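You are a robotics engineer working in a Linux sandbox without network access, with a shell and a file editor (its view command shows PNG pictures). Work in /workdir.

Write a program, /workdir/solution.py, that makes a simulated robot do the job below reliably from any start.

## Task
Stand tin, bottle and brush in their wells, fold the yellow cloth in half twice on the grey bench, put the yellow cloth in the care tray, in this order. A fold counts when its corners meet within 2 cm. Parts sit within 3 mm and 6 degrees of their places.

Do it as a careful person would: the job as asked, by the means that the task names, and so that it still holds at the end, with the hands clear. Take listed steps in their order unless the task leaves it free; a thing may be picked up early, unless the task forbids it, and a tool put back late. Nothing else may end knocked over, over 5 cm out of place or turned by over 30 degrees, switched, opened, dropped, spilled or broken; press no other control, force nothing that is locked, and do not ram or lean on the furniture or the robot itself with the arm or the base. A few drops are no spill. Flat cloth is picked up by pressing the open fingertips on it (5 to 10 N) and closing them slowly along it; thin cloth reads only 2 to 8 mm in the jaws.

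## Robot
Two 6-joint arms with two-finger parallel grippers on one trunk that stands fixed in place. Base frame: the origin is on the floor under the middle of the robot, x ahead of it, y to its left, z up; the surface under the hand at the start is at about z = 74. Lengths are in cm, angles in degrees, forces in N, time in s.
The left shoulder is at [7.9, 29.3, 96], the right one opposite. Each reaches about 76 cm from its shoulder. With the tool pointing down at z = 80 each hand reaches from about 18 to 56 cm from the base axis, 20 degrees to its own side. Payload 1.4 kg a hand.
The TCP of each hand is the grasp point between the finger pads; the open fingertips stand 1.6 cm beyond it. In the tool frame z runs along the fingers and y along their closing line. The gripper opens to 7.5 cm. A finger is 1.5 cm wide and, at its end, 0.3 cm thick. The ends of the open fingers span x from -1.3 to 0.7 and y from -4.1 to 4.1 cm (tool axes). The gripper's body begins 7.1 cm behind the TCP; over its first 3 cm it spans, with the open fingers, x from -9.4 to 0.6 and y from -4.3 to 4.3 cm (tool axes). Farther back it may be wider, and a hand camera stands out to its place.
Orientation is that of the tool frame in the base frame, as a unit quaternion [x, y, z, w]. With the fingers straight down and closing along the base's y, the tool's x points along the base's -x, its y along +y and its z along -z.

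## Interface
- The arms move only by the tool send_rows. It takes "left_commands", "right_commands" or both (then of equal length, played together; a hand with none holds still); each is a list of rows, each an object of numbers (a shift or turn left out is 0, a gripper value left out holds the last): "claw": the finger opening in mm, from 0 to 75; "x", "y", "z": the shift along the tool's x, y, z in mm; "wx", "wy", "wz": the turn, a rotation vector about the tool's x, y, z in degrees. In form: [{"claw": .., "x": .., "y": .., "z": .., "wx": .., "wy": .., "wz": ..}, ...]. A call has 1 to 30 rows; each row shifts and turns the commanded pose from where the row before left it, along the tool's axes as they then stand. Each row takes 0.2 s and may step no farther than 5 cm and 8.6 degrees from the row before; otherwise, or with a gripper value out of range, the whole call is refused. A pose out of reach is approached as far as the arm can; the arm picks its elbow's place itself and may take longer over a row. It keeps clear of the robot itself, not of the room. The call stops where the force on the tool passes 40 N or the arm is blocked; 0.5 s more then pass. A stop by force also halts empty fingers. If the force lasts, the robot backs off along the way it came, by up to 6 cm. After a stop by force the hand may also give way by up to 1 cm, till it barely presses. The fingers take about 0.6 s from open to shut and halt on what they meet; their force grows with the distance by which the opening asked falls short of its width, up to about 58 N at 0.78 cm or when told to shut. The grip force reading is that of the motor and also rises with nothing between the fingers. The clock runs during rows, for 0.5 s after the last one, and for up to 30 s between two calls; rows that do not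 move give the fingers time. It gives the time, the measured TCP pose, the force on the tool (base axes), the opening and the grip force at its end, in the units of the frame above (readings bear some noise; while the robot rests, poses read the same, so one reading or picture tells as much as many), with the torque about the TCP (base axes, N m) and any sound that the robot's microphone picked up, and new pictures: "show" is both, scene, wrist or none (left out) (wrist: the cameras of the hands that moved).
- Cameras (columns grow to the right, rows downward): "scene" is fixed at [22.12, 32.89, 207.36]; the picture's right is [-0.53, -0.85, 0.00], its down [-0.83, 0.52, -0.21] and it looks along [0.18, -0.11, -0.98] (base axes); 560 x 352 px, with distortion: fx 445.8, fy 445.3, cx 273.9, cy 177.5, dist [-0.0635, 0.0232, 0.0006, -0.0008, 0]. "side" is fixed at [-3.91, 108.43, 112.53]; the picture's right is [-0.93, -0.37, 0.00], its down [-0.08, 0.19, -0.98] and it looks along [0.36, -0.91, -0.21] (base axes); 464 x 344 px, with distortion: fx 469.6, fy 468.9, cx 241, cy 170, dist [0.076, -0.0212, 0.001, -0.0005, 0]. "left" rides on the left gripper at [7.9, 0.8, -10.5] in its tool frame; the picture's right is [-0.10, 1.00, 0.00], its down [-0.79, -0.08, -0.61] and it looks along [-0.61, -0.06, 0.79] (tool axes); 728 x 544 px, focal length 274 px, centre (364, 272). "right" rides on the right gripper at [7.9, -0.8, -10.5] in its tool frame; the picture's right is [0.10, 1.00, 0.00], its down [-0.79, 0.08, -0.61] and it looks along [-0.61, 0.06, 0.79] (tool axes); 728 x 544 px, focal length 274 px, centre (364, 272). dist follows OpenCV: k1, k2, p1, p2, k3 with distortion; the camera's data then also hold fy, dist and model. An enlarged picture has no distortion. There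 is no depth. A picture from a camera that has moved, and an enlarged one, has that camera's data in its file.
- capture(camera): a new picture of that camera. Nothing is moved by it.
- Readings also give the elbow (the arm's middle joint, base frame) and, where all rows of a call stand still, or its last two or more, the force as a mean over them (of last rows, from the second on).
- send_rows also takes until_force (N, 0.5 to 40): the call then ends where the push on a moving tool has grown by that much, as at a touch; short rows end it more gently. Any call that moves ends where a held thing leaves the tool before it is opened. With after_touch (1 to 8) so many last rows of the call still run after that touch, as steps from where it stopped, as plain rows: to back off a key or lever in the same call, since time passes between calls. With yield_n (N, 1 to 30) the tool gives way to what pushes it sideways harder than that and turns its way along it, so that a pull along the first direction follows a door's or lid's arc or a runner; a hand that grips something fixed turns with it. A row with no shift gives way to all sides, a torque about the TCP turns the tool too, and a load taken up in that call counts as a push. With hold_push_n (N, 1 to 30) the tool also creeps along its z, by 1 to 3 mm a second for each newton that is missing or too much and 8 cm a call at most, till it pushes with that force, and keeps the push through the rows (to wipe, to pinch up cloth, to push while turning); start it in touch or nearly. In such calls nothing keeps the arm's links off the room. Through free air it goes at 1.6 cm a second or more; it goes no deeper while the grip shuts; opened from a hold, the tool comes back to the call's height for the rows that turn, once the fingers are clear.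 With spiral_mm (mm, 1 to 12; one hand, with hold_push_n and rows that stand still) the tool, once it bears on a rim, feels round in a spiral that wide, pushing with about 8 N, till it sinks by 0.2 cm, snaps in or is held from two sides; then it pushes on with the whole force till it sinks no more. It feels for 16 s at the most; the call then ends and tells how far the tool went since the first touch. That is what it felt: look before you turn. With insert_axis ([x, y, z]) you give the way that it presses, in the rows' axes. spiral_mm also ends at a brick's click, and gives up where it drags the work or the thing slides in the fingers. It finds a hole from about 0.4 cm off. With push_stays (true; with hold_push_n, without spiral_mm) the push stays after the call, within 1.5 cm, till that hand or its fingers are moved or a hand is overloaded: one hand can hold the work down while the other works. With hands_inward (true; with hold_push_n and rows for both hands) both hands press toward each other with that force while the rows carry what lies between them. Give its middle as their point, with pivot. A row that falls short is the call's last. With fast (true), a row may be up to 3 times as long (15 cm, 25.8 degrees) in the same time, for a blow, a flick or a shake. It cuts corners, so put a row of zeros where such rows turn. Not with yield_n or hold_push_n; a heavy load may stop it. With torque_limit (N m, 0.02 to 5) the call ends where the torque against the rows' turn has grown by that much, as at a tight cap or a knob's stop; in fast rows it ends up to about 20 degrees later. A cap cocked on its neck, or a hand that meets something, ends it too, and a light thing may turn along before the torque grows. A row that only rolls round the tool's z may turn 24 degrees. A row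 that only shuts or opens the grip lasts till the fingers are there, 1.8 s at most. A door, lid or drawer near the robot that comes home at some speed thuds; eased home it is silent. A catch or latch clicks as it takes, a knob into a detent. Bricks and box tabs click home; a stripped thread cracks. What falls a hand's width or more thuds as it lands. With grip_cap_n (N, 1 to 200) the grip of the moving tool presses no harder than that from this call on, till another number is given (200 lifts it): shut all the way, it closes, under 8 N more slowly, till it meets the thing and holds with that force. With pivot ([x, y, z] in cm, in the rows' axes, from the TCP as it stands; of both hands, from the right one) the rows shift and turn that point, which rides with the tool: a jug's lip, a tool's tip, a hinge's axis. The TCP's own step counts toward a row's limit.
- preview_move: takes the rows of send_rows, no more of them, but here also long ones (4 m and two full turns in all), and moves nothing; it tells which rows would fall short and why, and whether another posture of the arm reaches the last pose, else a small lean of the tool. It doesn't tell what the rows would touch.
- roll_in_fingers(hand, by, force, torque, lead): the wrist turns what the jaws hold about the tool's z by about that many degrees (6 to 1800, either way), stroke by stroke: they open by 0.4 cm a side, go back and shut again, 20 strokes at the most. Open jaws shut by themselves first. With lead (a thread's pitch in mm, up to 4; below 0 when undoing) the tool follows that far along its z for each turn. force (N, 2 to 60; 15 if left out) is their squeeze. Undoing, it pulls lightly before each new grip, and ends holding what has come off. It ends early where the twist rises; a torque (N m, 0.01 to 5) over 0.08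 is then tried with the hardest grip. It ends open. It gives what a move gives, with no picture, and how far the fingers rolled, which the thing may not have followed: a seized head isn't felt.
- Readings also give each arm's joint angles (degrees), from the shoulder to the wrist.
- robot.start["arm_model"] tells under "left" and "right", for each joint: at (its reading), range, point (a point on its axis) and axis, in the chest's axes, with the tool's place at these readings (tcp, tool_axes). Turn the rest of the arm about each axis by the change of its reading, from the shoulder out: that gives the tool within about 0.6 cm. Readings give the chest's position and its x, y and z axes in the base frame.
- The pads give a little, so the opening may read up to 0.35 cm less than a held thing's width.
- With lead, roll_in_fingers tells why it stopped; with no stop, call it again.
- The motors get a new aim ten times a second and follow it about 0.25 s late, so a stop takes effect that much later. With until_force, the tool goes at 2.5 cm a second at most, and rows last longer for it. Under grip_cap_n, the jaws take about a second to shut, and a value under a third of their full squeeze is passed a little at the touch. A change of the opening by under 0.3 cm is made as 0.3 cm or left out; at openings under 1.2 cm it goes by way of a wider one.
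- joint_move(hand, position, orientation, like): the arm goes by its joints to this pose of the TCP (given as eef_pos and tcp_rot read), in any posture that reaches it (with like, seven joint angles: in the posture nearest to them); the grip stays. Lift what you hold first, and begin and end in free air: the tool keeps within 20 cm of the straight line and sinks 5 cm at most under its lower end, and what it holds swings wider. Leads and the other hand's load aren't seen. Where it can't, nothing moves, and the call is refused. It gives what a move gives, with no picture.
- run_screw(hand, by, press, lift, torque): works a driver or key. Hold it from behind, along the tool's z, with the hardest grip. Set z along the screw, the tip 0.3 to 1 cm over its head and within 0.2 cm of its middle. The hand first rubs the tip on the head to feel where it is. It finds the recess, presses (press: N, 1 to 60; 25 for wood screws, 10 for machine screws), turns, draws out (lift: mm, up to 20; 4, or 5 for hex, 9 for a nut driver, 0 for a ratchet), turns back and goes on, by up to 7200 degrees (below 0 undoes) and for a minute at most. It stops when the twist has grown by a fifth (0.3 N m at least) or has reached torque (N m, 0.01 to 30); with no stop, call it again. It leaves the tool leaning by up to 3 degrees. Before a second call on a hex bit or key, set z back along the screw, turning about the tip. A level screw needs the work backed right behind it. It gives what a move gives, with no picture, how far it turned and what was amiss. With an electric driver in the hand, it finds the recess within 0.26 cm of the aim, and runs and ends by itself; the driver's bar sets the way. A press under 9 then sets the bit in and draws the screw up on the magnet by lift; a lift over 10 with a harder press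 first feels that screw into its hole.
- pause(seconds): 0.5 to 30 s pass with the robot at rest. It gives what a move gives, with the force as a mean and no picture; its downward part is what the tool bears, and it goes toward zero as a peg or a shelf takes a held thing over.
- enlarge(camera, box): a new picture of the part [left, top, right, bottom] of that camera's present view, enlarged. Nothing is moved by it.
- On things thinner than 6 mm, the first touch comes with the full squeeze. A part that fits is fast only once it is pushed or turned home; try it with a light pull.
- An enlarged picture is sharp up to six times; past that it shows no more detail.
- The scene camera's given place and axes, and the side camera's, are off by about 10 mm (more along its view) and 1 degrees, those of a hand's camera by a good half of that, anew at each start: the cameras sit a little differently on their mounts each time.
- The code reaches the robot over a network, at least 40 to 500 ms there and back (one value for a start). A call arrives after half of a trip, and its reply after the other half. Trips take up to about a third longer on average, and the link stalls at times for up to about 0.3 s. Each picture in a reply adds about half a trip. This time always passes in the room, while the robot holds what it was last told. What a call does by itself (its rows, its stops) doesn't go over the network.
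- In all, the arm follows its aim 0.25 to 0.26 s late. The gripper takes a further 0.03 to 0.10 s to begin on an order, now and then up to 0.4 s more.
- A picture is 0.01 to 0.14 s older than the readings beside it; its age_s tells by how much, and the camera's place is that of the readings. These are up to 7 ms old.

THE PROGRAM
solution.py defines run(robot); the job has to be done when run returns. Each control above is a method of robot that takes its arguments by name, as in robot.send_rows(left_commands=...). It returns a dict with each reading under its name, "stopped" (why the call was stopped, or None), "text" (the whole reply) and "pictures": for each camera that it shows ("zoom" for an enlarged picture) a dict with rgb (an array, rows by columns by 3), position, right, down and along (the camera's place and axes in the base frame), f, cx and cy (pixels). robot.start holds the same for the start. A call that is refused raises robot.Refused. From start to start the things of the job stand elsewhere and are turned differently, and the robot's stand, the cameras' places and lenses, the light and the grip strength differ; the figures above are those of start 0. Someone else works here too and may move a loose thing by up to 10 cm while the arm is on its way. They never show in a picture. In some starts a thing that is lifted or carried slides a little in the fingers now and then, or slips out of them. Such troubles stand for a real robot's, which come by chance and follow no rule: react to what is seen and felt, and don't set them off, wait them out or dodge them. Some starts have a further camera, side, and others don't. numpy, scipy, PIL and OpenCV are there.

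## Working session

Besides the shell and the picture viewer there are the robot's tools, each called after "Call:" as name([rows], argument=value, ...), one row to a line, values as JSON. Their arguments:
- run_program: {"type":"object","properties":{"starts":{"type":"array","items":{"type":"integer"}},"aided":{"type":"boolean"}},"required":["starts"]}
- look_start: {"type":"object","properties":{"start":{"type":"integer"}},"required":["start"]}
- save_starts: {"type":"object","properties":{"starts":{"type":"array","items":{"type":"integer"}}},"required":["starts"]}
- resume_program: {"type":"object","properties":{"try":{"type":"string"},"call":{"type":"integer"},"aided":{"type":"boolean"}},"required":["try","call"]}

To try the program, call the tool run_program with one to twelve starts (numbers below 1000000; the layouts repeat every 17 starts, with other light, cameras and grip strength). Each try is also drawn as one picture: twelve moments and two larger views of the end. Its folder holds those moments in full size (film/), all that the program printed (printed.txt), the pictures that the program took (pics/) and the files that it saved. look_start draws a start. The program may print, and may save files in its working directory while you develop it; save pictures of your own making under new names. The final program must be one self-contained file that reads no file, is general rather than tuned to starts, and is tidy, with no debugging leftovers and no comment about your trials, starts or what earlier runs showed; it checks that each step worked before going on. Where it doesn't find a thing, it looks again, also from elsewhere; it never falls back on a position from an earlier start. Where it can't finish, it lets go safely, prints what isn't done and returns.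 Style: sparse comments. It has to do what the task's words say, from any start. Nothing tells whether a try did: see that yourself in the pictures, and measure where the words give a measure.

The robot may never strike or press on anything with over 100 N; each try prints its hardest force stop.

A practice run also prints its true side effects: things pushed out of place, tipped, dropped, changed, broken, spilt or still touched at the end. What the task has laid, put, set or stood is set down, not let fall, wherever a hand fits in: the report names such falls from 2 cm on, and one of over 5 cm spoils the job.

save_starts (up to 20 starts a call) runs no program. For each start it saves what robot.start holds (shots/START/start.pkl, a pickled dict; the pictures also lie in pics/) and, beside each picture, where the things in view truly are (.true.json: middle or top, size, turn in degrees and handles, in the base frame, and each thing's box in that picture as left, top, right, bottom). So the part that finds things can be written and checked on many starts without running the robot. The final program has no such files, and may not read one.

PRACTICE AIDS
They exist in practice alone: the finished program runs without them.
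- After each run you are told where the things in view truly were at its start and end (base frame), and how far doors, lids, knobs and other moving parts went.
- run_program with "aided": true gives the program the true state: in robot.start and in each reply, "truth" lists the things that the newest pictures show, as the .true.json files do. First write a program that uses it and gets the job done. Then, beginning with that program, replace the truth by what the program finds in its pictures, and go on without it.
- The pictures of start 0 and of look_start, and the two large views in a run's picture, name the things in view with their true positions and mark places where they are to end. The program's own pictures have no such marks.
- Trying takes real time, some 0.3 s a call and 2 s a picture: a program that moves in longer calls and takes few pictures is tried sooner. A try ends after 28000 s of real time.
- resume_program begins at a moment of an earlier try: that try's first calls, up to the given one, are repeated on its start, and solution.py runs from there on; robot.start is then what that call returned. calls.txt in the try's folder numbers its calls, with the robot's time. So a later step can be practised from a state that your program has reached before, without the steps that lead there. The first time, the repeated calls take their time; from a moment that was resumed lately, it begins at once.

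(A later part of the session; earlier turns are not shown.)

```bash
cd /workdir; cat dev/dbg.py dev/base.py dev/cl6.py dev/x13.py dev/build.sh dev/sum.sh dev/pick.py
```

```text
# ---- development aids
import pickle as _pk, time as _time
np.set_printoptions(precision=2, suppress=True, linewidth=220)
_T0 = _time.time()
def LOG(*a):
    with open('dbg.txt', 'a') as f: print(*a, file=f)
class Spy:
    def __init__(s, robot):
        s.r = robot; s.start = robot.start; s.Refused = robot.Refused; s.n = 0; s.truth = {t['name']: t for t in robot.start.get('truth', [])}; s.clock = 0
    def __getattr__(s, name):
        def call(**kw):
            t = _time.time(); r = getattr(s.r, name)(**kw); s.n += 1; s.last = r
            for x in r.get('truth', []): s.truth[x['name']] = x
            s.clock = r.get('clock', s.clock)
            hs = [h for h in ('left', 'right') if h + '_commands' in kw or kw.get('hand') == h]
            LOG('  #%d %s t=%.1f real=%.1f' % (s.n, name, s.clock, _time.time() - t), {k: (len(v) if k.endswith('commands') else v) for k, v in kw.items() if k not in ('position', 'orientation', 'like')},
                *['%s p=%s F=%s T=%s w=%.2f g=%.0f' % (h[0], r[h + '_eef_pos'], r[h + '_ft_force'], r[h + '_ft_torque'], r[h + '_grip_width'], r[h + '_gripper_force']) for h in hs], r.get('stopped') or '')
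            return r
        return call
_add = Arm.add_sighting
def _add2(self, read, camera, fit, guess, pivot):
    e = self.as_true(read, self.errors) @ self.camera_on_tool
    tcp = self.as_true(read, self.errors)[:3, 3]
    LOG('sighting', self.name, len(self.sightings), 'hits', fit.hits, 'share %.2f' % fit.share, 'predicted miss', change_of(tcp, camera @ inverse(e)))
    _add(self, read, camera, fit, guess, pivot)
Arm.add_sighting = _add2
def TW(rig):
    O = np.array(rig.robot.truth['care tray']['top']) + [0, -7.2, -0.6]
    return rig.tray @ inverse(flat(O[0], O[1]))
def true_corners(rig):
    return apply(TW(rig), rig.robot.truth['yellow cloth']['own_corners'])
def zoom(rig, cam, P, half):
    P = apply(inverse(TW(rig)), P)
    if cam not in rig.robot.start['pictures']: return
    p = rig.robot.start['pictures'][cam]; q = np.array([p['right'], p['down'], p['along']]) @ (np.array(P) - p['position'])
    u = q[:2] / q[2] * p['f'] + [p['cx'], p['cy']]; H, W = p['rgb'].shape[:2]; a = half * p['f'] / q[2]; c = a * H / W
    u = np.clip(u, [a, c], [W - a, H - c])
    return rig.robot.enlarge(camera=cam, box=[int(u[0] - a), int(u[1] - c), int(u[0] + a), int(u[1] + c)])
def tips(arm):
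    return apply(arm.pose, [[0.1, s * (arm.opening / 2 + 0.15), 1.6] for s in (-1, 1)])
def setup(robot, arms='rl'):
    robot = Spy(robot); rig = Rig(robot)
    locate_tray(rig)
    park(rig, rig.left)
    for arm in (rig.right, rig.left):
        if arm.name[0] in arms: survey(rig, arm)
        if arm is rig.right: park(rig, arm)
    return rig
def guarded(f):
    def run(robot):
        import traceback
        try: f(robot)
        except Unfinished as why: LOG('UNFINISHED', why)
        except Exception: LOG('UNFINISHED crash', traceback.format_exc())
    return run
def tip_pose(point, rotation):
    return frame(rotation, np.asarray(point) - rotation @ FINGERTIP)
def tip_of(P): return apply(P, FINGERTIP)
def upright(yaw, lean=0): return pointing([0, 0, 0], yaw, lean)[:3, :3]
def on_bench(p, h=0): return np.r_[p[:2], BENCH + h]
def carried(arm, R0, point, axis=None, least=0):
    axis = np.r_[heading(arm.toward(point) + 90), 0] if axis is None else axis
    for lean in sorted(np.arange(-20, 51, 2.5), key=lambda l: abs(l - least - 0.1)):
        P = tip_pose(point, turn(-lean * axis) @ R0)
        if arm.reaches(P): return P
    raise Unfinished('reach2 %s %s' % (arm.name, point))
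def level_pose(arm, point, line, least=-25):
    for lean in [l for l in (0, 5, -5, 10, -10, 15, -15, 20, -20, 25, -25, 30, 35) if l >= least]:
        for yaw in sorted((line + 90, line - 90), key=lambda y: abs(wrap(y - arm.toward(point)))):
            if all(arm.reaches(tip_pose(point + [0, 0, h], upright(yaw, lean))) for h in (-0.5, 6)): return tip_pose(point, upright(yaw, lean))
    raise Unfinished('reach %s %s' % (arm.name, point))
def approach(rig, poses, opening, height):
    for a, P in poses.items():
        if norm(a.pose[:3, 3] - P[:3, 3]) > 15 or norm(turn_vector(a.pose[:3, :3].T @ P[:3, :3])) > 60:
            rig.jump(a, carried(a, P[:3, :3], tip_of(P) + 14 * UP))
    rig.move({a: [shifted(P, height * UP)] for a, P in poses.items()}, opening=opening)
class Press:
    def __init__(self, rig, poses, force, ff=1.6):
        self.rig, self.poses, self.force, self.ff = rig, dict(poses), force, ff
        rig.move({a: [shifted(P, 1.3 * UP)] for a, P in poses.items()}); rig.settle(list(poses), 0.15, 0.5, 3)
        rig.move({a: [shifted(P, 0.2 * UP)] for a, P in poses.items()}, step=0.5, rest=2)
        self.aims = {a: a.aim for a in poses}
        for _ in range(7):
            if all(abs(force - a.force[2]) < 1.3 for a in poses): break
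            self.adjust(0.0); rig.play({a: [self.aims[a]] * 3 for a in poses})
    def adjust(self, gain):
        for a, P in self.poses.items():
            down = np.clip((self.force - a.force[2]) / 14, -0.3, 0.35)
            back = -P[:3, 2] * [1, 1, 0] * self.ff * down * (a.force[2] > 2.0)
            self.aims[a] = shifted(self.aims[a], back - down * UP + gain * (tip_of(P) - tip_of(a.pose)) * [1, 1, 0])
    def anchor(self):
        self.poses = {a: tip_pose(tip_of(a.pose), P[:3, :3]) for a, P in self.poses.items()}
    def fingers(self, ws, follow=None, pace=1):
        for k in range(0, len(ws), 5):
            self.adjust(0.7)
            aims = {a: [] for a in self.poses}
            for w in ws[k:k + 5]:
                for a in self.poses:
                    if follow is not None: f = follow[a] if isinstance(follow, dict) else follow; self.aims[a], self.poses[a] = shifted(self.aims[a], f), shifted(self.poses[a], f)
                    aims[a] += [self.aims[a] @ frame(place=[0.002 * (i % 2), 0, 0]) for i in range(len(aims[a]), len(aims[a]) + pace)]
            self.rig.play(aims, {a: list(np.repeat(ws[k:k + 5], pace)) for a in aims})
            LOG('   fingers', ws[k:k + 5][-1], [(np.array(tip_of(a.pose) - tip_of(P)), a.force[2]) for a, P in self.poses.items()])
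    def shut(self, pace=1, follow=None):
        if pace:
            self.fingers(list(np.arange(max(a.opening for a in self.poses) - 0.35, 1.25, -0.35)), follow, pace)
            self.adjust(0.7)
        else:
            self.rig.play({a: [self.aims[a]] * 8 for a in self.poses}, {a: [0] * 2 for a in self.poses}, grip_cap_n=6)
            LOG('   capped', [(a.opening, np.array(tip_of(a.pose) - tip_of(P)), a.force[2]) for a, P in self.poses.items()])
        self.rig.play({a: [self.aims[a]] * 4 for a in self.poses}, {a: [0] for a in self.poses}, grip_cap_n=200, show='wrist')
    def rise(self, height, spread=0.0):
        self.anchor(); mid = np.mean([tip_of(P) for P in self.poses.values()], 0)
        self.poses = {a: shifted(P, spread * unit(tip_of(P) - mid)) for a, P in self.poses.items()}
        self.rig.move({a: [shifted(P, height * UP)] for a, P in self.poses.items()}, step=0.8)
def truth(rig, tag, side=True):
    C = true_corners(rig); zoom(rig, 'side' if side else 'scene', C.mean(0) * [1, 1, 0] + [0, 0, max(C[:, 2].mean(), 77)], 20 if side else 25); C = true_corners(rig); LOG(tag, C.ravel()); return C
def ordered(rig):
    C = true_corners(rig); return np.argsort([(bearing(c - C.mean(0)) - 90) % 360 for c in C])
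def slide(rig, V):
    L, R = rig.left, rig.right
    K = find_cloth(rig, np.array([48, 22, BENCH]), 40); rig.o = ordered(rig); C0 = true_corners(rig)[rig.o]
    e = unit(K[1] - K[0]); inw = np.cross(UP, e); size = norm(K[1] - K[0]); ins = 2.5
    edge = rig.tray[0, 3] - 24.5; X = max(edge + 0.5, 26) + ins; Y = max(rig.tray[1, 3] + 18 + 3, -4) + size / 2
    start = {L: K[0] + ins * (e + inw), R: K[1] + ins * (inw - e)}
    end = {a: np.array([X, Y + a.side * (size / 2 - ins + 0.2), BENCH]) for a in (L, R)}
    R0 = {a: carried(a, upright(a.toward(start[a]), 10), max(start[a], end[a], key=lambda p: norm(p - a.foot)))[:3, :3] for a in (L, R)}
    poses = {a: carried(a, R0[a], start[a]) for a in (L, R)}
    approach(rig, poses, 0, 3); p = Press(rig, poses, 4)
    n = int(max(norm(end[a] - start[a]) for a in (L, R)) / 4) + 1
    for k in range(n + 1):
        p.adjust(0.5); aims = {a: [] for a in (L, R)}
        for a in (L, R):
            d = (end[a] - start[a]) / n * (k < n)
            aims[a] = [shifted(p.aims[a], s * d) for s in (0.25, 0.5, 0.75, 1, 1)]; p.aims[a], p.poses[a] = aims[a][-1], shifted(p.poses[a], d)
        rig.play(aims)
    LOG('slide end', [tip_of(a.pose) - end[a] for a in (L, R)], L.force, R.force)
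    p.rise(6)
    C = truth(rig, 'slid')[rig.o]
    LOG('SLID', 'wanted', (end[L] - start[L])[:2], (end[R] - start[R])[:2], 'got', (C - C0)[:2, :2].ravel())
    return find_cloth(rig, np.array([X + 12, Y, BENCH]), 28)
def tip_corner(outline, corner, outward, radius):
    near = outline[np.linalg.norm(outline - corner, axis=1) < radius]
    if len(near) < 15: return None
    best = near[(near @ outward).argmax()]; rel = outline[np.linalg.norm(outline - best, axis=1) < 2.5] - best
    side = rel @ np.cross(UP, outward)
    return best if side.min() < -1 and side.max() > 1 and (rel @ outward).max() < 0.2 else None
def seen_corners(rig, arm, K, which, width=3.0):
    out = cloth_outline(rig.look(arm)); K0 = K; K = K.copy(); C = true_corners(rig)[rig.o]
    for i in which:
        ways = [unit(K0[(i + 1) % 4] - K0[i]), unit(K0[i - 1] - K0[i])]
        c = fit_corner(out, K0[i], ways, width, 7); t = tip_corner(out, K0[i], -unit(ways[0] + ways[1]), 4.5)
        LOG('SEEN', arm.name, i, None if c is None else (c - C[i])[:2], None if t is None else (t - C[i])[:2])
        K[i] = t if t is not None else on_bench(C[i])
    return K
def gaps2(rig, tag, C=None):
    C = truth(rig, tag)[rig.o] if C is None else C
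    LOG('GAPS_' + tag, ((C - C.mean(0))).ravel().round(1), 'max %.1f' % max(norm(a - b) for a in C for b in C))
    return C
KEYS = [(28.5, 45.5), (37, 31), (38.0, 37.8), (37, 33), (37.5, 35.1), (38, 27), (34, 36), (37, 25), (33, 30), (34.3, 29.8), (38, 41), (40, 28), (24.7, 28.8), (33, 44), (32, 34), (34, 38), (42, 27)]
def layout(robot):
    c = np.array([t for t in robot.start['truth'] if t['name'] == 'yellow cloth'][0]['own_corners'][0][:2])
    return int(np.argmin(np.linalg.norm(np.array(KEYS) - c, axis=1)))
def go(rig, rows, **kw):
    why = rig.move({a: [r[a] for r in rows] for a in rows[0]}, **kw)
    if why: LOG('STOP', why[:90])
def rel(C, ref, way): return np.array([(C - ref) @ way, (C - ref) @ np.cross(UP, way), C[..., 2] - BENCH]).T.ravel().round(1).tolist()
def scoop_pose(arm, edge, inw, yaw, S):
    mid = on_bench(edge, S['rise'] / 2) + (S['depth'] - S['gap']) / 2 * inw
    tilt = turn(np.degrees(S['rise'] / (S['depth'] + S['gap'])) * np.cross(inw, UP))
    for lean in S.get('leans', (0, 5, -5, 10, -10, 15, -15, 20, -20, 25, 30, 35)):
        R = tilt @ upright(yaw, lean)
        if all(arm.reaches(tip_pose(mid + h * UP, R), 0.5) for h in (-0.5, 5)): return tip_pose(mid, R)
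    raise Unfinished('reach %s %s %s' % (arm.name, mid, yaw))
def let_go(rig, inward, V):
    W = V['open']; ws = [1.3] + list(np.arange(1.8, W + 0.1, 0.5)); arms = list(inward)
    rig.play({a: [shifted(a.aim, -V['rfollow'] * w / 2 * inward[a]) for w in ws + ws[-1:] * 3] for a in arms}, {a: ws for a in arms}, show='wrist')
    for a in arms: a.goal = a.as_read(shifted(a.as_true(a.goal, a.errors), -V['rfollow'] * W / 2 * inward[a]))
    rig.move({a: [carried(a, a.pose[:3, :3], on_bench(tip_of(a.as_true(a.goal, a.errors)), 8) - 1.5 * inward[a])] for a in arms}, step=1.0, show='wrist')
def zfold(rig, tag, held, free, near, direction, S, layers):
    """held, free: for each arm a function that gives its corner; near: the middle of the final open edge"""
    L, R = arms = rig.left, rig.right
    for attempt in range(3):
        c = {a: on_bench(held[a]()) for a in arms}; across = unit(c[L] - c[R]); inw = np.cross(across, UP)
        if S['kind'] == 'side':
            inward = {a: -a.side * across for a in arms}
            poses = {a: scoop_pose(a, c[a] + S['inset'] * inw, inward[a], bearing(inw), S) for a in arms}
        else:
            inward = {a: inw for a in arms}
            poses = {a: scoop_pose(a, c[a] - a.side * S['inset'] * across, inw, bearing(inw) - a.side * 90, S) for a in arms}
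        far = {a: shifted(P, 5 * a.side * across) for a, P in poses.items()}
        for a, P in far.items():
            if norm(a.pose[:3, 3] - P[:3, 3]) > 15 or norm(turn_vector(a.pose[:3, :3].T @ P[:3, :3])) > 60: rig.jump(a, carried(a, P[:3, :3], tip_of(P) + 14 * UP))
        go(rig, [{a: shifted(P, 4 * UP) for a, P in poses.items()}], opening=S['depth'] + S['gap'], show='wrist')
        p = Press(rig, poses, S['force'])
        for a in arms:
            t = tips(a); t = t[np.argsort(t @ inward[a])]; LOG('tips down', a.name, 'lean %.0f' % np.degrees(np.arccos(-poses[a][2, 2])), ((t - c[a]) @ inward[a]).round(2), t[:, 2], a.force)
        p.anchor(); p.shut(S['pace'], {a: S['follow'] * 0.175 * inward[a] for a in arms})
        side = np.mean([(c[a] - tip_of(a.pose)) @ across for a in arms]); hem = {a: (tip_of(a.pose) - c[a]) @ inw for a in arms}
        p.rise(4, 0.15); C = truth(rig, 'lift')[rig.o]
        LOG('TAKE' + tag, attempt, 'w', L.opening, R.opening, [rel(held[a](None), tip_of(a.pose), inw) for a in arms])
        if min(L.opening, R.opening) > 0.09: break
        rig.move({a: [shifted(P, 1.2 * UP)] for a, P in p.poses.items()}); let_go(rig, inward, dict(open=4, rfollow=0))
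    else: raise Unfinished('no grip')
    line = tip_of(p.poses[L]) - tip_of(p.poses[R]); span = norm(line[:2]); way = np.r_[heading(direction), 0]; across = np.cross(UP, way)
    spin = turn([0, 0, direction + 90 - bearing(line)]); R0 = {a: spin @ p.poses[a][:3, :3] for a in arms}
    start = {a: near + a.side * span / 2 * across for a in arms}; n = 30.3 - (S['inset'] if S['kind'] == 'side' else 3.0)
    at = lambda base, k, h: {a: carried(a, R0[a], base[a] + k * way + h * UP) for a in arms}
    go(rig, [{a: carried(a, P[:3, :3], on_bench(tip_of(P), 15) + 5 * inw) for a, P in p.poses.items()}, at(start, 5, 26), at(start, -3, n + 2.5)], step=1.5, rest=6)
    truth(rig, 'hang'); LOG('HANG' + tag, [rel(free[a](None), tip_of(a.pose), way) for a in arms])
    go(rig, [at(start, -1, n - 0.2), at(start, 3.5, n - 3), at(start, 17, n - 13.5)], step=1.2, show='wrist')
    truth(rig, 'half'); F0 = {a: free[a](None) for a in arms}; F = {a: on_bench(free[a]()) for a in arms}
    LOG('HALF' + tag, [rel(F0[a], tip_of(a.pose), way) for a in arms])
    across2 = unit(F[L] - F[R]); middle = (F[L] + F[R]) / 2
    if S['kind'] == 'side':
        way2 = np.cross(across2, UP)
        end = {a: middle + (a.side * span / 2 - side) * across2 + (hem[a] + S['hem']) * way2 for a in arms}
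    else:
        way2 = np.cross(across2, UP)
        end = {a: middle + (a.side * span / 2 - side) * across2 + S['hem'][a is R] * way2 for a in arms}
    way = way2
    go(rig, [at(end, 8, 9.5), at(end, 2.5, 4.3), at(end, 0.5, S['h'] + 0.8), at(end, 0, S['h'])], step=1.0); rig.settle(arms, 0.15, 1.0, 2)
    truth(rig, 'down')
    let_go(rig, {a: spin @ inward[a] for a in arms}, S); C = truth(rig, 'fold')
    LOG('GAPS' + tag, 'held', [rel(held[a](None), free[a](), way) for a in arms], 'free', [rel(free[a](None), F[a], way) for a in arms], 'max %.1f' % max(norm(a - b) for a in C for b in C))
def corner(rig, *idx, fixed=None):
    def f(mean=True):
        C = true_corners(rig)[rig.o][list(idx)]
        return C.mean(0) if mean else C
    return f
def lay(rig, p, end, way, yaw, length, roll):
    arms = list(end); axis = np.cross(way, UP); top = length + 2.5
    R0 = {a: turn([0, 0, yaw]) @ p.poses[a][:3, :3] for a in arms}
    def row(points, least):
        for lean in sorted(np.arange(-15, 51, 2.5), key=lambda l: abs(l - least - 0.1)):
            Ps = {a: tip_pose(points[a], turn(-lean * axis) @ R0[a]) for a in arms}
            if all(a.reaches(P, 0.5) for a, P in Ps.items()): return Ps
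        return {a: carried(a, R0[a], points[a]) for a in arms}
    def go(rows, **kw): rig.move({a: [r[a] for r in rows] for a in arms}, **kw)
    at = lambda k, h: {a: end[a] - k * way + h * UP for a in arms}
    go([{a: carried(a, P[:3, :3], on_bench(tip_of(P), h), axis) for a, P in p.poses.items()} for h in (9, top)], step=1.5, rest=2)
    go([row(at(length + 5, top), 0)], step=1.5, rest=5, show='wrist')
    C = truth(rig, 'hanging')[rig.o]
    go([row(at(k, h), r * roll) for k, h, r in ((length + 2.5, length - 0.2, 0.2), (length - 2, length - 3.2, 0.5), (2.5, 3.5, 1), (0, 1.6, 1))], step=1.2, show='wrist')
    return C, truth(rig, 'down')[rig.o]
def release(rig, arms, way, wipe, height, W=2.0):
    rig.grip(arms, [1.3, W], show='wrist')
    rig.move({a: [carried(a, a.pose[:3, :3], on_bench(tip_of(a.pose), h) + k * way, np.cross(way, UP)) for k, h in ((1.5, height), (wipe, height), (wipe + 1, 8))] for a in arms}, step=0.8)

def fold_one(rig, V):
    L, R = rig.left, rig.right; way = np.array([1., 0, 0])
    A = np.array([max(rig.tray[0, 3] - 24.5 + 3, 28), max(rig.tray[1, 3] + 18 + 3.5, -2), BENCH])
    zfold(rig, '1', {L: corner(rig, 0), R: corner(rig, 1)}, {L: corner(rig, 3), R: corner(rig, 2)}, A + 15 * np.cross(UP, way), 0, V['S1'], 1)
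    return A + 15 * np.cross(UP, way) + 7 * way
def fold_two(rig, V, middle):
    L = rig.left; K = find_cloth(rig, middle, 24); W = V['W2']; order = [0, 3, 1, 2]
    C0 = true_corners(rig)[rig.o][order]; left, right = on_bench(C0[:2].mean(0)), on_bench(C0[2:].mean(0)); e = unit(right - left); inw = np.cross(UP, e)
    P = level_pose(L, (left + right) / 2 + V['at'] * inw + 0.3 * UP, bearing(e))
    approach(rig, {L: P}, W, 7); rig.look(L)
    p = Press(rig, {L: P}, V['force'])
    t = tips(L); t = t[np.argsort(t @ e)]; LOG('tips down', L.name, 'z %.2f rise %.2f' % (t[0, 2], t[1, 2] - t[0, 2]), (tip_of(L.pose) - tip_of(P))[:2], L.force, L.torque)
    p.anchor(); p.shut(V['pace']); C = truth(rig, 'gather')[rig.o][order]
    LOG('GATHER2', ((C - C0) @ e).round(1), ((C - C0) @ inw).round(1), 'hand', (tip_of(L.pose) - tip_of(P))[:2].round(1), 'w', L.opening)
    p.rise(4)
    if L.opening < 0.1: raise Unfinished('no grip')
    way = np.array([0, -1., 0])
    end = np.array([max(rig.tray[0, 3] - 24.5 + 4, 28) + V['at'], max(rig.tray[1, 3] + 18 + 4, -3) + W / 2, BENCH])
    Ch, Cd = lay(rig, p, {L: end}, way, -bearing(inw), 15.3 - W / 2, 30)
    release(rig, (L,), way, W / 2 + 2, 2.0); C = truth(rig, 'fold2')[rig.o]
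    g = lambda C, ax: (C[order][:, ax] - C[:, ax].mean()).round(1).tolist()
    LOG('GAPS2', 'hang z', g(Ch, 2), 'x', g(Ch, 0), 'end y', g(C, 1), 'x', g(C, 0), 'z', g(C, 2), 'max %.1f' % max(norm(a - b) for a in C for b in C))
@guarded
def run(robot):
    k = layout(robot); rig = setup(robot)
    S1 = dict(kind='end', depth=3.7, gap=(0.7, -0.6)[k // 6 % 2], rise=(0.12, 0.0)[k // 6 % 2], follow=1, inset=3.0, force=7, pace=1, hem=(3.0, 2.4), h=1.8, open=4.0, rfollow=1, leans=(10, 15, 20, 25, 30, 35))
    if k >= 6: S1['depth'] = 4.6; S1['hem'] = (3.6, 3.2)
    V = dict(S1=S1, W2=7.4, at=(3.0, 5.0, 7.0)[k % 3], force=(6, 12)[k // 3 % 2], pace=2); LOG('V', V)
    slide(rig, V)
    fold_two(rig, V, fold_one(rig, V))
#!/bin/bash
# usage: build.sh [extra dev file]
cd /workdir; cat src/*.py > solution.py
for f in "$@"; do cat $f >> solution.py; done
#!/bin/bash
# sum.sh run pattern [starts]
r=$1; p=$2; shift; shift
ss="$@"; [ -z "$ss" ] && ss=$(ls -d runs/${r}_start* | sed 's/.*start//' | sort -n)
for s in $ss; do echo "== $s"; grep -E "$p" runs/${r}_start$s/dbg.txt | sed -e "s/  */ /g; s/'//g" | cut -c1-170; done
import sys,glob,subprocess,re,cv2,numpy as np
# usage: pick.py run starts camera indexes cols width [crop l,t,r,b]
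run,starts,cam,idx,cols,w=sys.argv[1:7]; crop=[int(v) for v in sys.argv[7].split(',')] if len(sys.argv)>7 else None
ims=[]
for s in starts.split(','):
    f=sorted(glob.glob(f'runs/{run}_start{s}/pics/*_{cam}.png'))
    for i in idx.split(','):
        try: g=f[int(i)]
        except IndexError: g=f[-1]
        im=cv2.imread(g)
        if crop: im=im[crop[1]:crop[3],crop[0]:crop[2]]
        W=int(w); H=int(W*im.shape[0]/im.shape[1]) if not ims else ims[0].shape[0]
        im=cv2.resize(im,(W,H),interpolation=cv2.INTER_AREA if W<im.shape[1] else cv2.INTER_CUBIC)
        cv2.putText(im,s+':'+g.split('/')[-1][:-4],(3,14),0,0.5,(255,0,255),1); ims.append(im)
c=int(cols); ims+=[ims[0]*0]*(-len(ims)%c)
cv2.imwrite('t.png',np.vstack([np.hstack(ims[i:i+c]) for i in range(0,len(ims),c)]))
```

View /workdir/start0/pics/000_right.png

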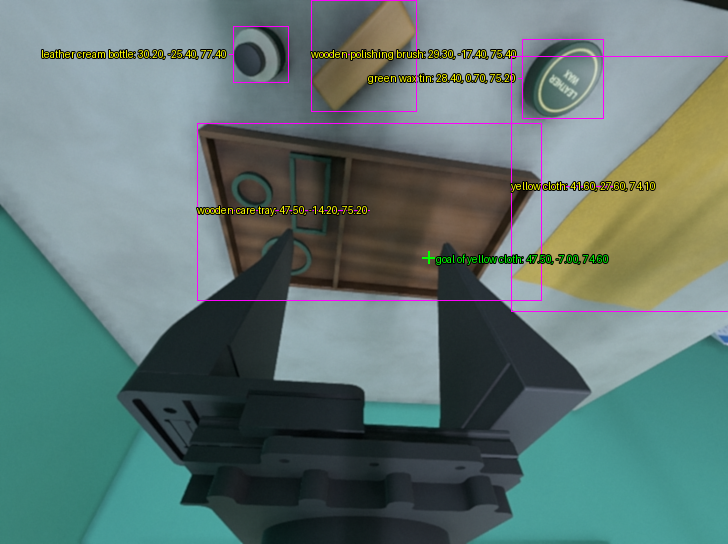

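```bash
cd /workdir; python3 -c "
import json,glob
for f in sorted(glob.glob('shots/0/pics/*.true.json'))[:1]+sorted(glob.glob('shots/0/pics/*scene.true.json')):
    print(f); 
    for t in json.load(open(f)) if isinstance(json.load(open(f)),list) else json.load(open(f)).get('things'): print(t)
"; ls shots/0 shots/0/pics; ls runs/021_start1 runs/021_start1/pics | head -70; python3 dev/pick.py 021 1,2,3,4 right 1,3 4 480
```

```text
shots/0/pics/000_left.true.json
{'name': 'green wax tin', 'centre': [28.4, 0.7, 75.2], 'size': [5.6, 5.6, 2.4], 'yaw': -108.0, 'tilt': 0, 'foot_top_z': [74.0, 76.4], 'box': [119, 53, 200, 129]}
{'name': 'wooden polishing brush', 'centre': [29.3, -17.4, 75.4], 'size': [3.2, 9.0, 2.8], 'yaw': 47.0, 'tilt': 0, 'foot_top_z': [74.0, 76.8], 'box': [0, 90, 27, 184]}
{'name': 'leather cream bottle', 'centre': [30.2, -25.4, 77.4], 'size': [3.2, 3.2, 6.8], 'yaw': -87.0, 'tilt': 0, 'foot_top_z': [74.0, 80.8]}
{'name': 'yellow cloth', 'centre': [41.6, 27.6, 74.1], 'corners': [[53.9, 10.4, 74.1], [58.4, 40.3, 74.1], [28.5, 45.5, 74.1], [23.9, 15.6, 74.1]], 'top_z': 74.2, 'own_corners': [[28.5, 45.5, 74.1], [23.9, 15.6, 74.1], [53.9, 10.4, 74.1], [58.4, 40.3, 74.1]], 'lies_open': 1.0, 'box': [310, 0, 672, 277]}
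{'name': 'grey bench', 'top': [63.8, 0.3, 74.0], 'size': [118.0, 81.5], 'yaw': -90.0}
{'name': 'care tray', 'top': [47.5, -7.0, 74.6], 'size': [20.0, 19.4], 'yaw': -90.0}
{'name': 'wooden care tray', 'centre': [47.5, -14.2, 75.2], 'size': [36.0, 21.0, 2.4], 'yaw': -90.0, 'tilt': 0, 'foot_top_z': [74.0, 76.4], 'box': [0, 174, 295, 332]}
shots/0/pics/000_scene.true.json
{'name': 'green wax tin', 'centre': [28.4, 0.7, 75.2], 'size': [5.6, 5.6, 2.4], 'yaw': -108.0, 'tilt': 0, 'foot_top_z': [74.0, 76.4], 'box': [340, 197, 359, 216]}
{'name': 'wooden polishing brush', 'centre': [29.3, -17.4, 75.4], 'size': [3.2, 9.0, 2.8], 'yaw': 47.0, 'tilt': 0, 'foot_top_z': [74.0, 76.8], 'box': [389, 157, 404, 188]}
{'name': 'leather cream bottle', 'centre': [30.2, -25.4, 77.4], 'size': [3.2, 3.2, 6.8], 'yaw': -87.0, 'tilt': 0, 'foot_top_z': [74.0, 80.8], 'box': [409, 149, 425, 163]}
{'name': 'yellow cloth', 'centre': [41.6, 27.6, 74.1], 'corners': [[53.9, 10.4, 74.1], [58.4, 40.3, 74.1], [28.5, 45.5, 74.1], [23.9, 15.6, 74.1]], 'top_z': 74.2, 'own_corners': [[28.5, 45.5, 74.1], [23.9, 15.6, 74.1], [53.9, 10.4, 74.1], [58.4, 40.3, 74.1]], 'lies_open': 1.0, 'box': [184, 156, 298, 289]}
{'name': 'grey bench', 'top': [63.8, 0.3, 74.0], 'size': [118.0, 81.5], 'yaw': -90.0}
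{'name': 'care tray', 'top': [47.5, -7.0, 74.6], 'size': [20.0, 19.4], 'yaw': -90.0}
{'name': 'wooden care tray', 'centre': [47.5, -14.2, 75.2], 'size': [36.0, 21.0, 2.4], 'yaw': -90.0, 'tilt': 0, 'foot_top_z': [74.0, 76.4], 'box': [287, 74, 409, 188]}
shots/0:
pics
start.pkl

shots/0/pics:
000_left.json
000_left.png
000_left.true.json
000_right.json
000_right.png
000_right.true.json
000_scene.json
000_scene.png
000_scene.true.json
000_side.json
000_side.png
000_side.true.json
runs/021_start1:
calls.txt
dbg.txt
film
film.png
pics
printed.txt
solution.py

runs/021_start1/pics:
000_left.json
000_left.png
000_right.json
000_right.png
000_scene.json
000_scene.png
000_side.json
000_side.png
001_scene.json
001_scene.png
007_right.json
007_right.png
010_right.json
010_right.png
014_right.json
014_right.png
017_right.json
017_right.png
021_right.json
021_right.png
024_right.json
024_right.png
030_left.json
030_left.png
034_left.json
034_left.png
037_left.json
037_left.png
041_left.json
041_left.png
044_left.json
044_left.png
048_left.json
048_left.png
051_zoom.json
051_zoom.png
073_zoom.json
073_zoom.png
079_zoom.json
079_zoom.png
085_left.json
085_left.png
085_right.json
085_right.png
097_left.json
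097_left.png
097_right.json
097_right.png
100_zoom.json
100_zoom.png
103_zoom.json
103_zoom.png
104_left.json
104_left.png
104_right.json
104_right.png
106_zoom.json
106_zoom.png
111_zoom.json
111_zoom.png
```

```bash
cd /workdir; python3 -c "
import json,glob
for s in range(17):
    T={}
    for f in glob.glob(f'shots/{s}/pics/*.true.json'):
        d=json.load(open(f)); d=d if isinstance(d,list) else d['things']
        for t in d: T[t['name']]=t
    print(s, *[(n.split()[-1], T[n]['centre'][:2], T[n]['yaw']) for n in ('green wax tin','leather cream bottle','wooden polishing brush','wooden care tray')], T['yellow cloth']['own_corners'][1][:2], [n for n in T if n not in ('green wax tin','leather cream bottle','wooden polishing brush','wooden care tray','yellow cloth','grey bench','care tray')])
"; python3 dev/pick.py 021 1,2,3,4 right 1,2,5 3 600
```

```text
0 ('tin', [28.4, 0.7], -108.0) ('bottle', [30.2, -25.4], -87.0) ('brush', [29.3, -17.4], 47.0) ('tray', [47.5, -14.2], -90.0) [23.9, 15.6] []
1 ('tin', [38.7, -9.0], -86.0) ('bottle', [38.3, -39.3], -66.0) ('brush', [40.3, -30.0], 2.0) ('tray', [57.5, -24.2], -90.0) [37.8, 0.5] []
2 ('tin', [35.9, -5.9], -87.0) ('bottle', [33.8, -34.1], -108.0) ('brush', [34.9, -18.1], 150.0) ('tray', [52.5, -19.2], -90.0) [36.9, 7.5] []
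3 ('tin', [37.1, -15.5], -101.0) ('bottle', [42.6, -36.1], -73.0) ('brush', [39.1, -28.6], -126.0) ('tray', [57.5, -24.2], -90.0) [39.7, 2.9] []
4 ('tin', [39.8, -11.7], -80.0) ('bottle', [42.4, -36.7], -73.0) ('brush', [40.3, -25.4], -136.0) ('tray', [57.5, -24.2], -90.0) [37.6, 4.8] []Traceback (most recent call last):
  File "<string>", line 8, in <module>
    print(s, *[(n.split()[-1], T[n]['centre'][:2], T[n]['yaw']) for n in ('green wax tin','leather cream bottle','wooden polishing brush','wooden care tray')], T['yellow cloth']['own_corners'][1][:2], [n for n in T if n not in ('green wax tin','leather cream bottle','wooden polishing brush','wooden care tray','yellow cloth','grey bench','care tray')])
                               ~^^^
KeyError: 'wooden care tray'
```

View /workdir/t.png

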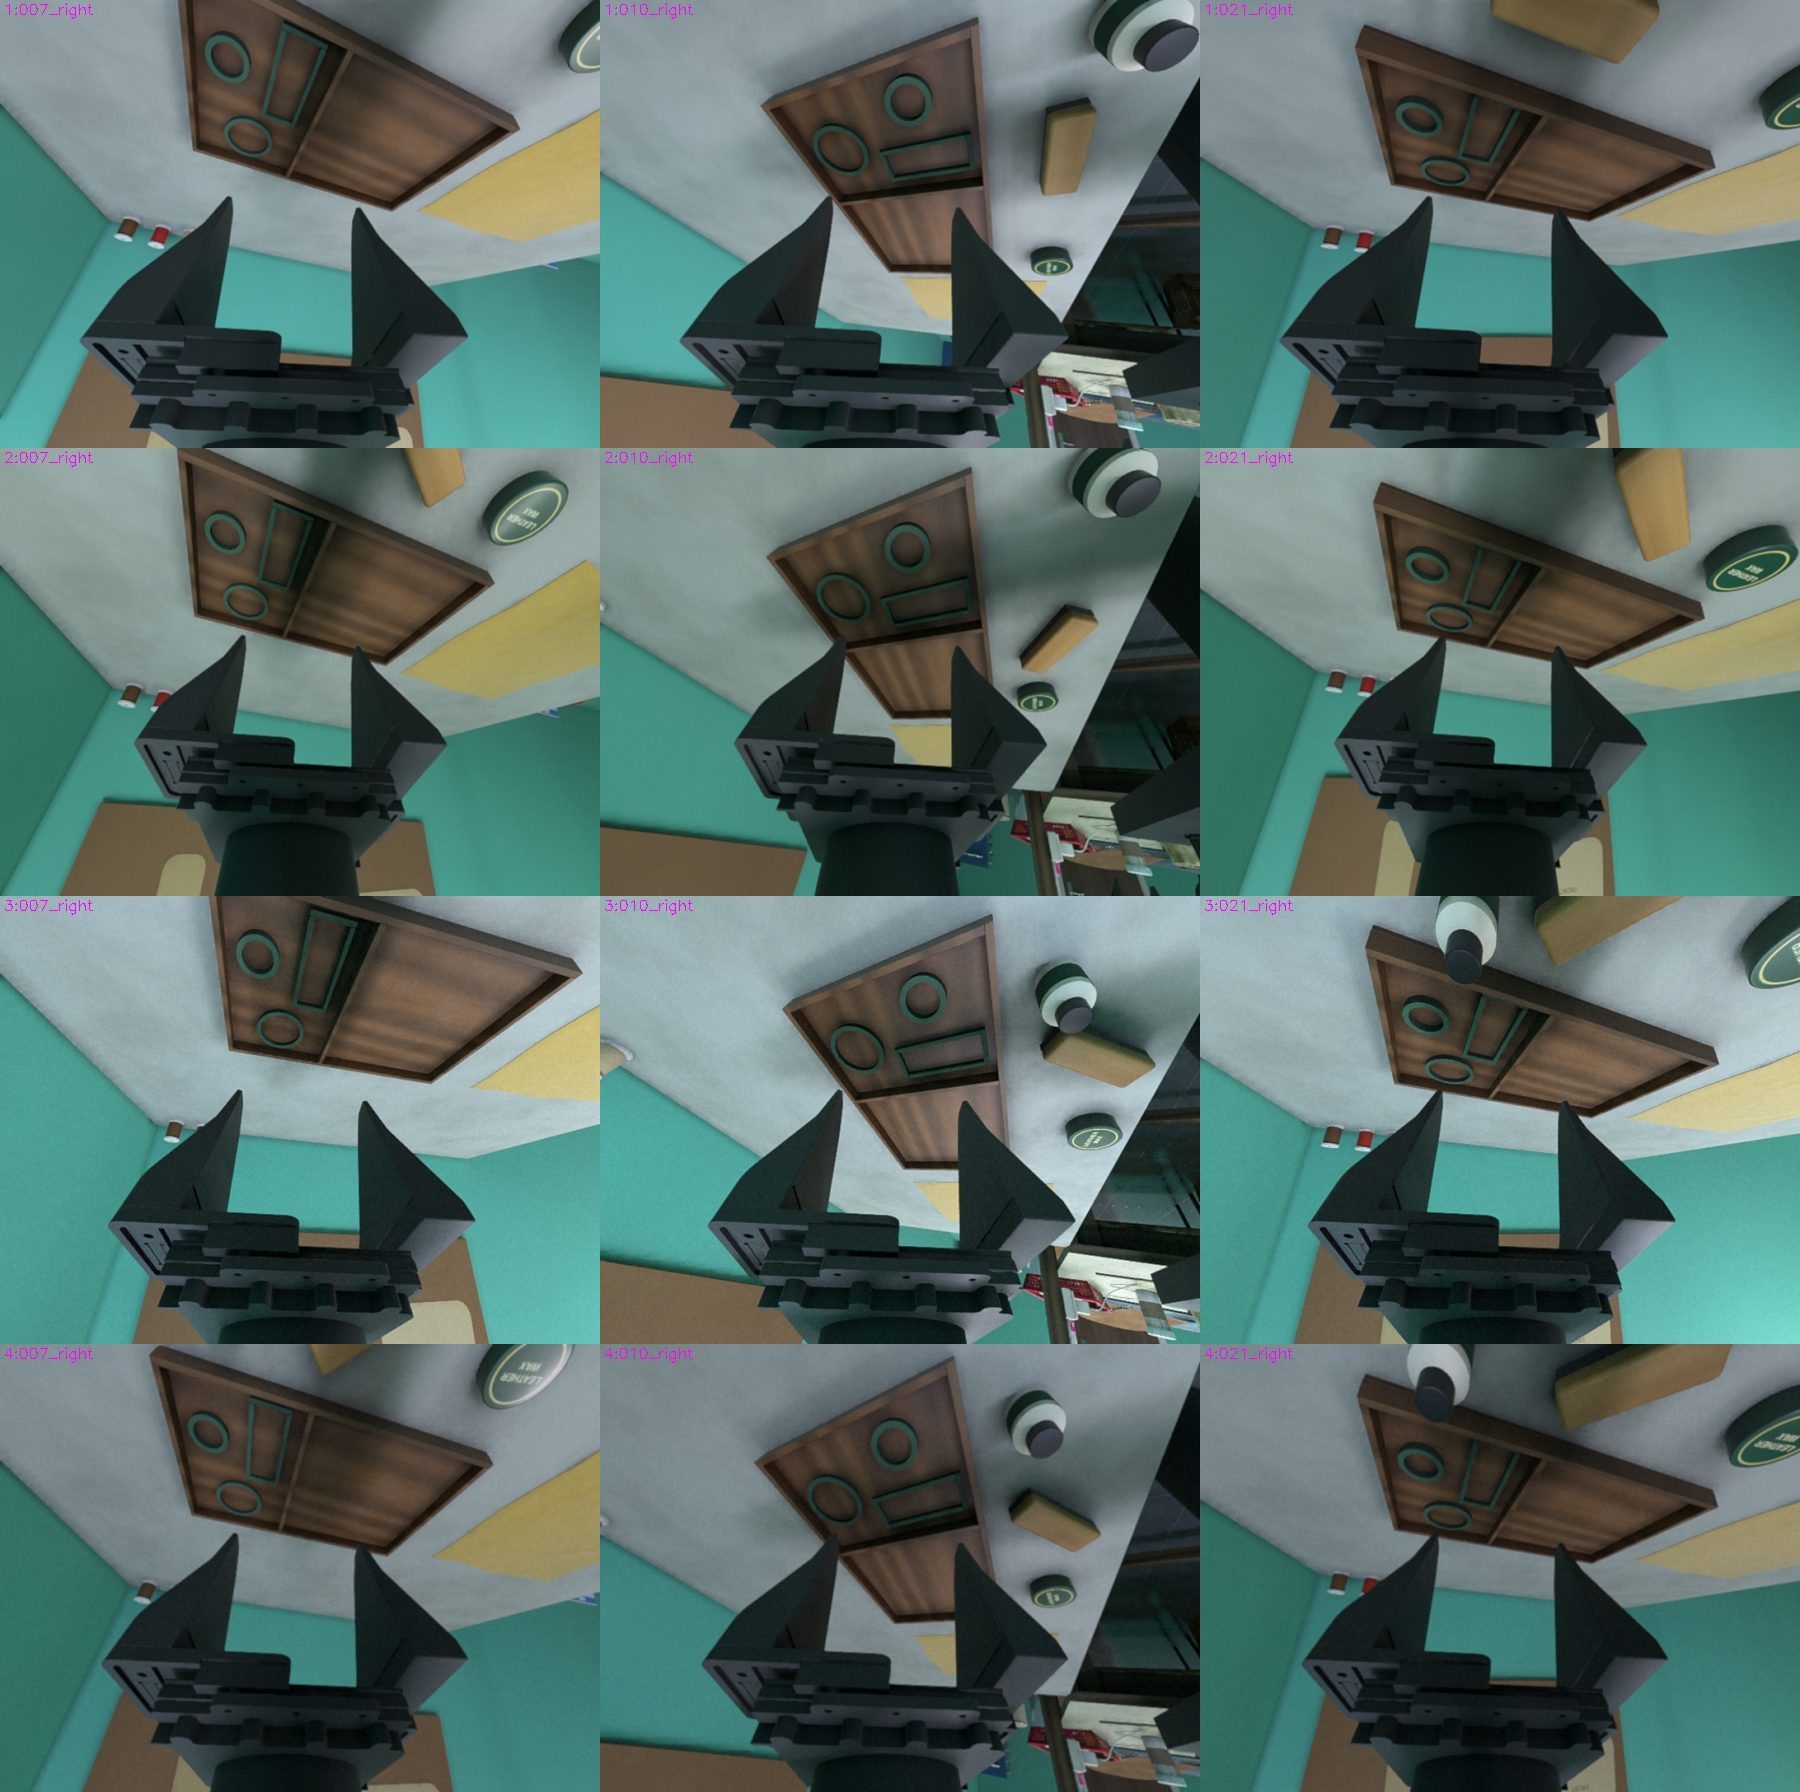

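```bash
cd /workdir; python3 -c "
import json,glob
for s in range(17):
    T={}
    for f in glob.glob(f'shots/{s}/pics/*.true.json'):
        d=json.load(open(f)); d=d if isinstance(d,list) else d['things']
        for t in d: T[t['name']]=t
    print(s, *[(n.split()[-1], T[n]['centre'][:2], T[n]['yaw'] if 'brush' in n else '') for n in ('green wax tin','leather cream bottle','wooden polishing brush') if n in T], T['care tray']['top'], T['yellow cloth']['own_corners'][1][:2], [n for n in T if n not in ('green wax tin','leather cream bottle','wooden polishing brush','wooden care tray','yellow cloth','grey bench','care tray')])
" | sed "s/'//g"; python3 - <<'E'
import cv2,numpy as np
L=[('runs/021_start3/pics/010_right.png',(500,60,700,260)),('runs/021_start2/pics/007_right.png',(480,0,700,150)),('runs/021_start1/pics/010_right.png',(510,0,728,250)),('runs/021_start4/pics/010_right.png',(470,40,670,260))]
ims=[]
for f,(l,t,r,b) in L:
    im=cv2.imread(f)[t:b,l:r]; im=cv2.resize(im,None,fx=600/im.shape[0],fy=600/im.shape[0],interpolation=cv2.INTER_CUBIC); ims.append(np.clip(im*1.5,0,255).astype(np.uint8))
cv2.imwrite('t.png',np.hstack(ims)[:, :2000])
E
```

```text
0 (tin, [28.4, 0.7], ) (bottle, [30.2, -25.4], ) (brush, [29.3, -17.4], 47.0) [47.5, -7.0, 74.6] [23.9, 15.6] []
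1 (tin, [38.7, -9.0], ) (bottle, [38.3, -39.3], ) (brush, [40.3, -30.0], 2.0) [57.5, -17.0, 74.6] [37.8, 0.5] []
2 (tin, [35.9, -5.9], ) (bottle, [33.8, -34.1], ) (brush, [34.9, -18.1], 150.0) [52.5, -12.0, 74.6] [36.9, 7.5] []
3 (tin, [37.1, -15.5], ) (bottle, [42.6, -36.1], ) (brush, [39.1, -28.6], -126.0) [57.5, -17.0, 74.6] [39.7, 2.9] []
4 (tin, [39.8, -11.7], ) (bottle, [42.4, -36.7], ) (brush, [40.3, -25.4], -136.0) [57.5, -17.0, 74.6] [37.6, 4.8] []
5 (tin, [39.3, -16.3], ) (bottle, [40.9, -39.4], ) (brush, [40.0, -29.9], 47.0) [57.5, -17.0, 74.6] [38.6, -3.2] []
6 (tin, [35.3, -5.2], ) (bottle, [36.0, -28.0], ) (brush, [34.1, -18.5], -114.0) [52.5, -7.0, 74.6] [42.0, 6.7] []
7 (tin, [39.6, -16.5], ) (bottle, [39.2, -36.9], ) (brush, [39.1, -28.1], 129.0) [57.5, -17.0, 74.6] [44.4, -3.9] []
8 (tin, [38.9, -13.2], ) (bottle, [41.9, -38.1], ) (brush, [37.7, -28.7], -7.0) [57.5, -17.0, 74.6] [36.2, -0.6] []
9 (tin, [27.8, -16.7], ) (bottle, [28.3, -40.7], ) (brush, [30.3, -30.4], 147.0) [47.5, -22.0, 74.6] [28.7, 0.1] []
10 (tin, [32.2, -11.1], ) (bottle, [33.9, -32.2], ) (brush, [33.9, -24.1], 65.0) [52.5, -12.0, 74.6] [28.2, 12.8] []
11 (tin, [40.8, -14.8], ) (bottle, [39.5, -38.2], ) (brush, [39.9, -28.7], -38.0) [57.5, -17.0, 74.6] [41.4, -1.7] []
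12 (tin, [28.6, -11.1], ) (bottle, [27.4, -34.0], ) (brush, [27.0, -20.4], -164.0) [47.5, -17.0, 74.6] [25.0, -1.5] []
13 (tin, [22.8, -9.5], ) (bottle, [27.9, -33.0], ) (brush, [25.7, -21.7], -22.0) [42.5, -12.0, 74.6] [21.5, 16.2] []
14 (tin, [34.4, -5.9], ) (bottle, [37.7, -32.2], ) (brush, [36.1, -17.8], -19.0) [52.5, -12.0, 74.6] [33.3, 4.3] []
15 (tin, [32.6, -10.8], ) (bottle, [37.6, -32.3], ) (brush, [34.5, -19.2], -69.0) [52.5, -12.0, 74.6] [30.8, 7.7] []
16 (tin, [40.1, -14.1], ) (bottle, [41.8, -39.3], ) (brush, [39.8, -29.2], -110.0) [57.5, -22.0, 74.6] [41.7, -2.9] []
```

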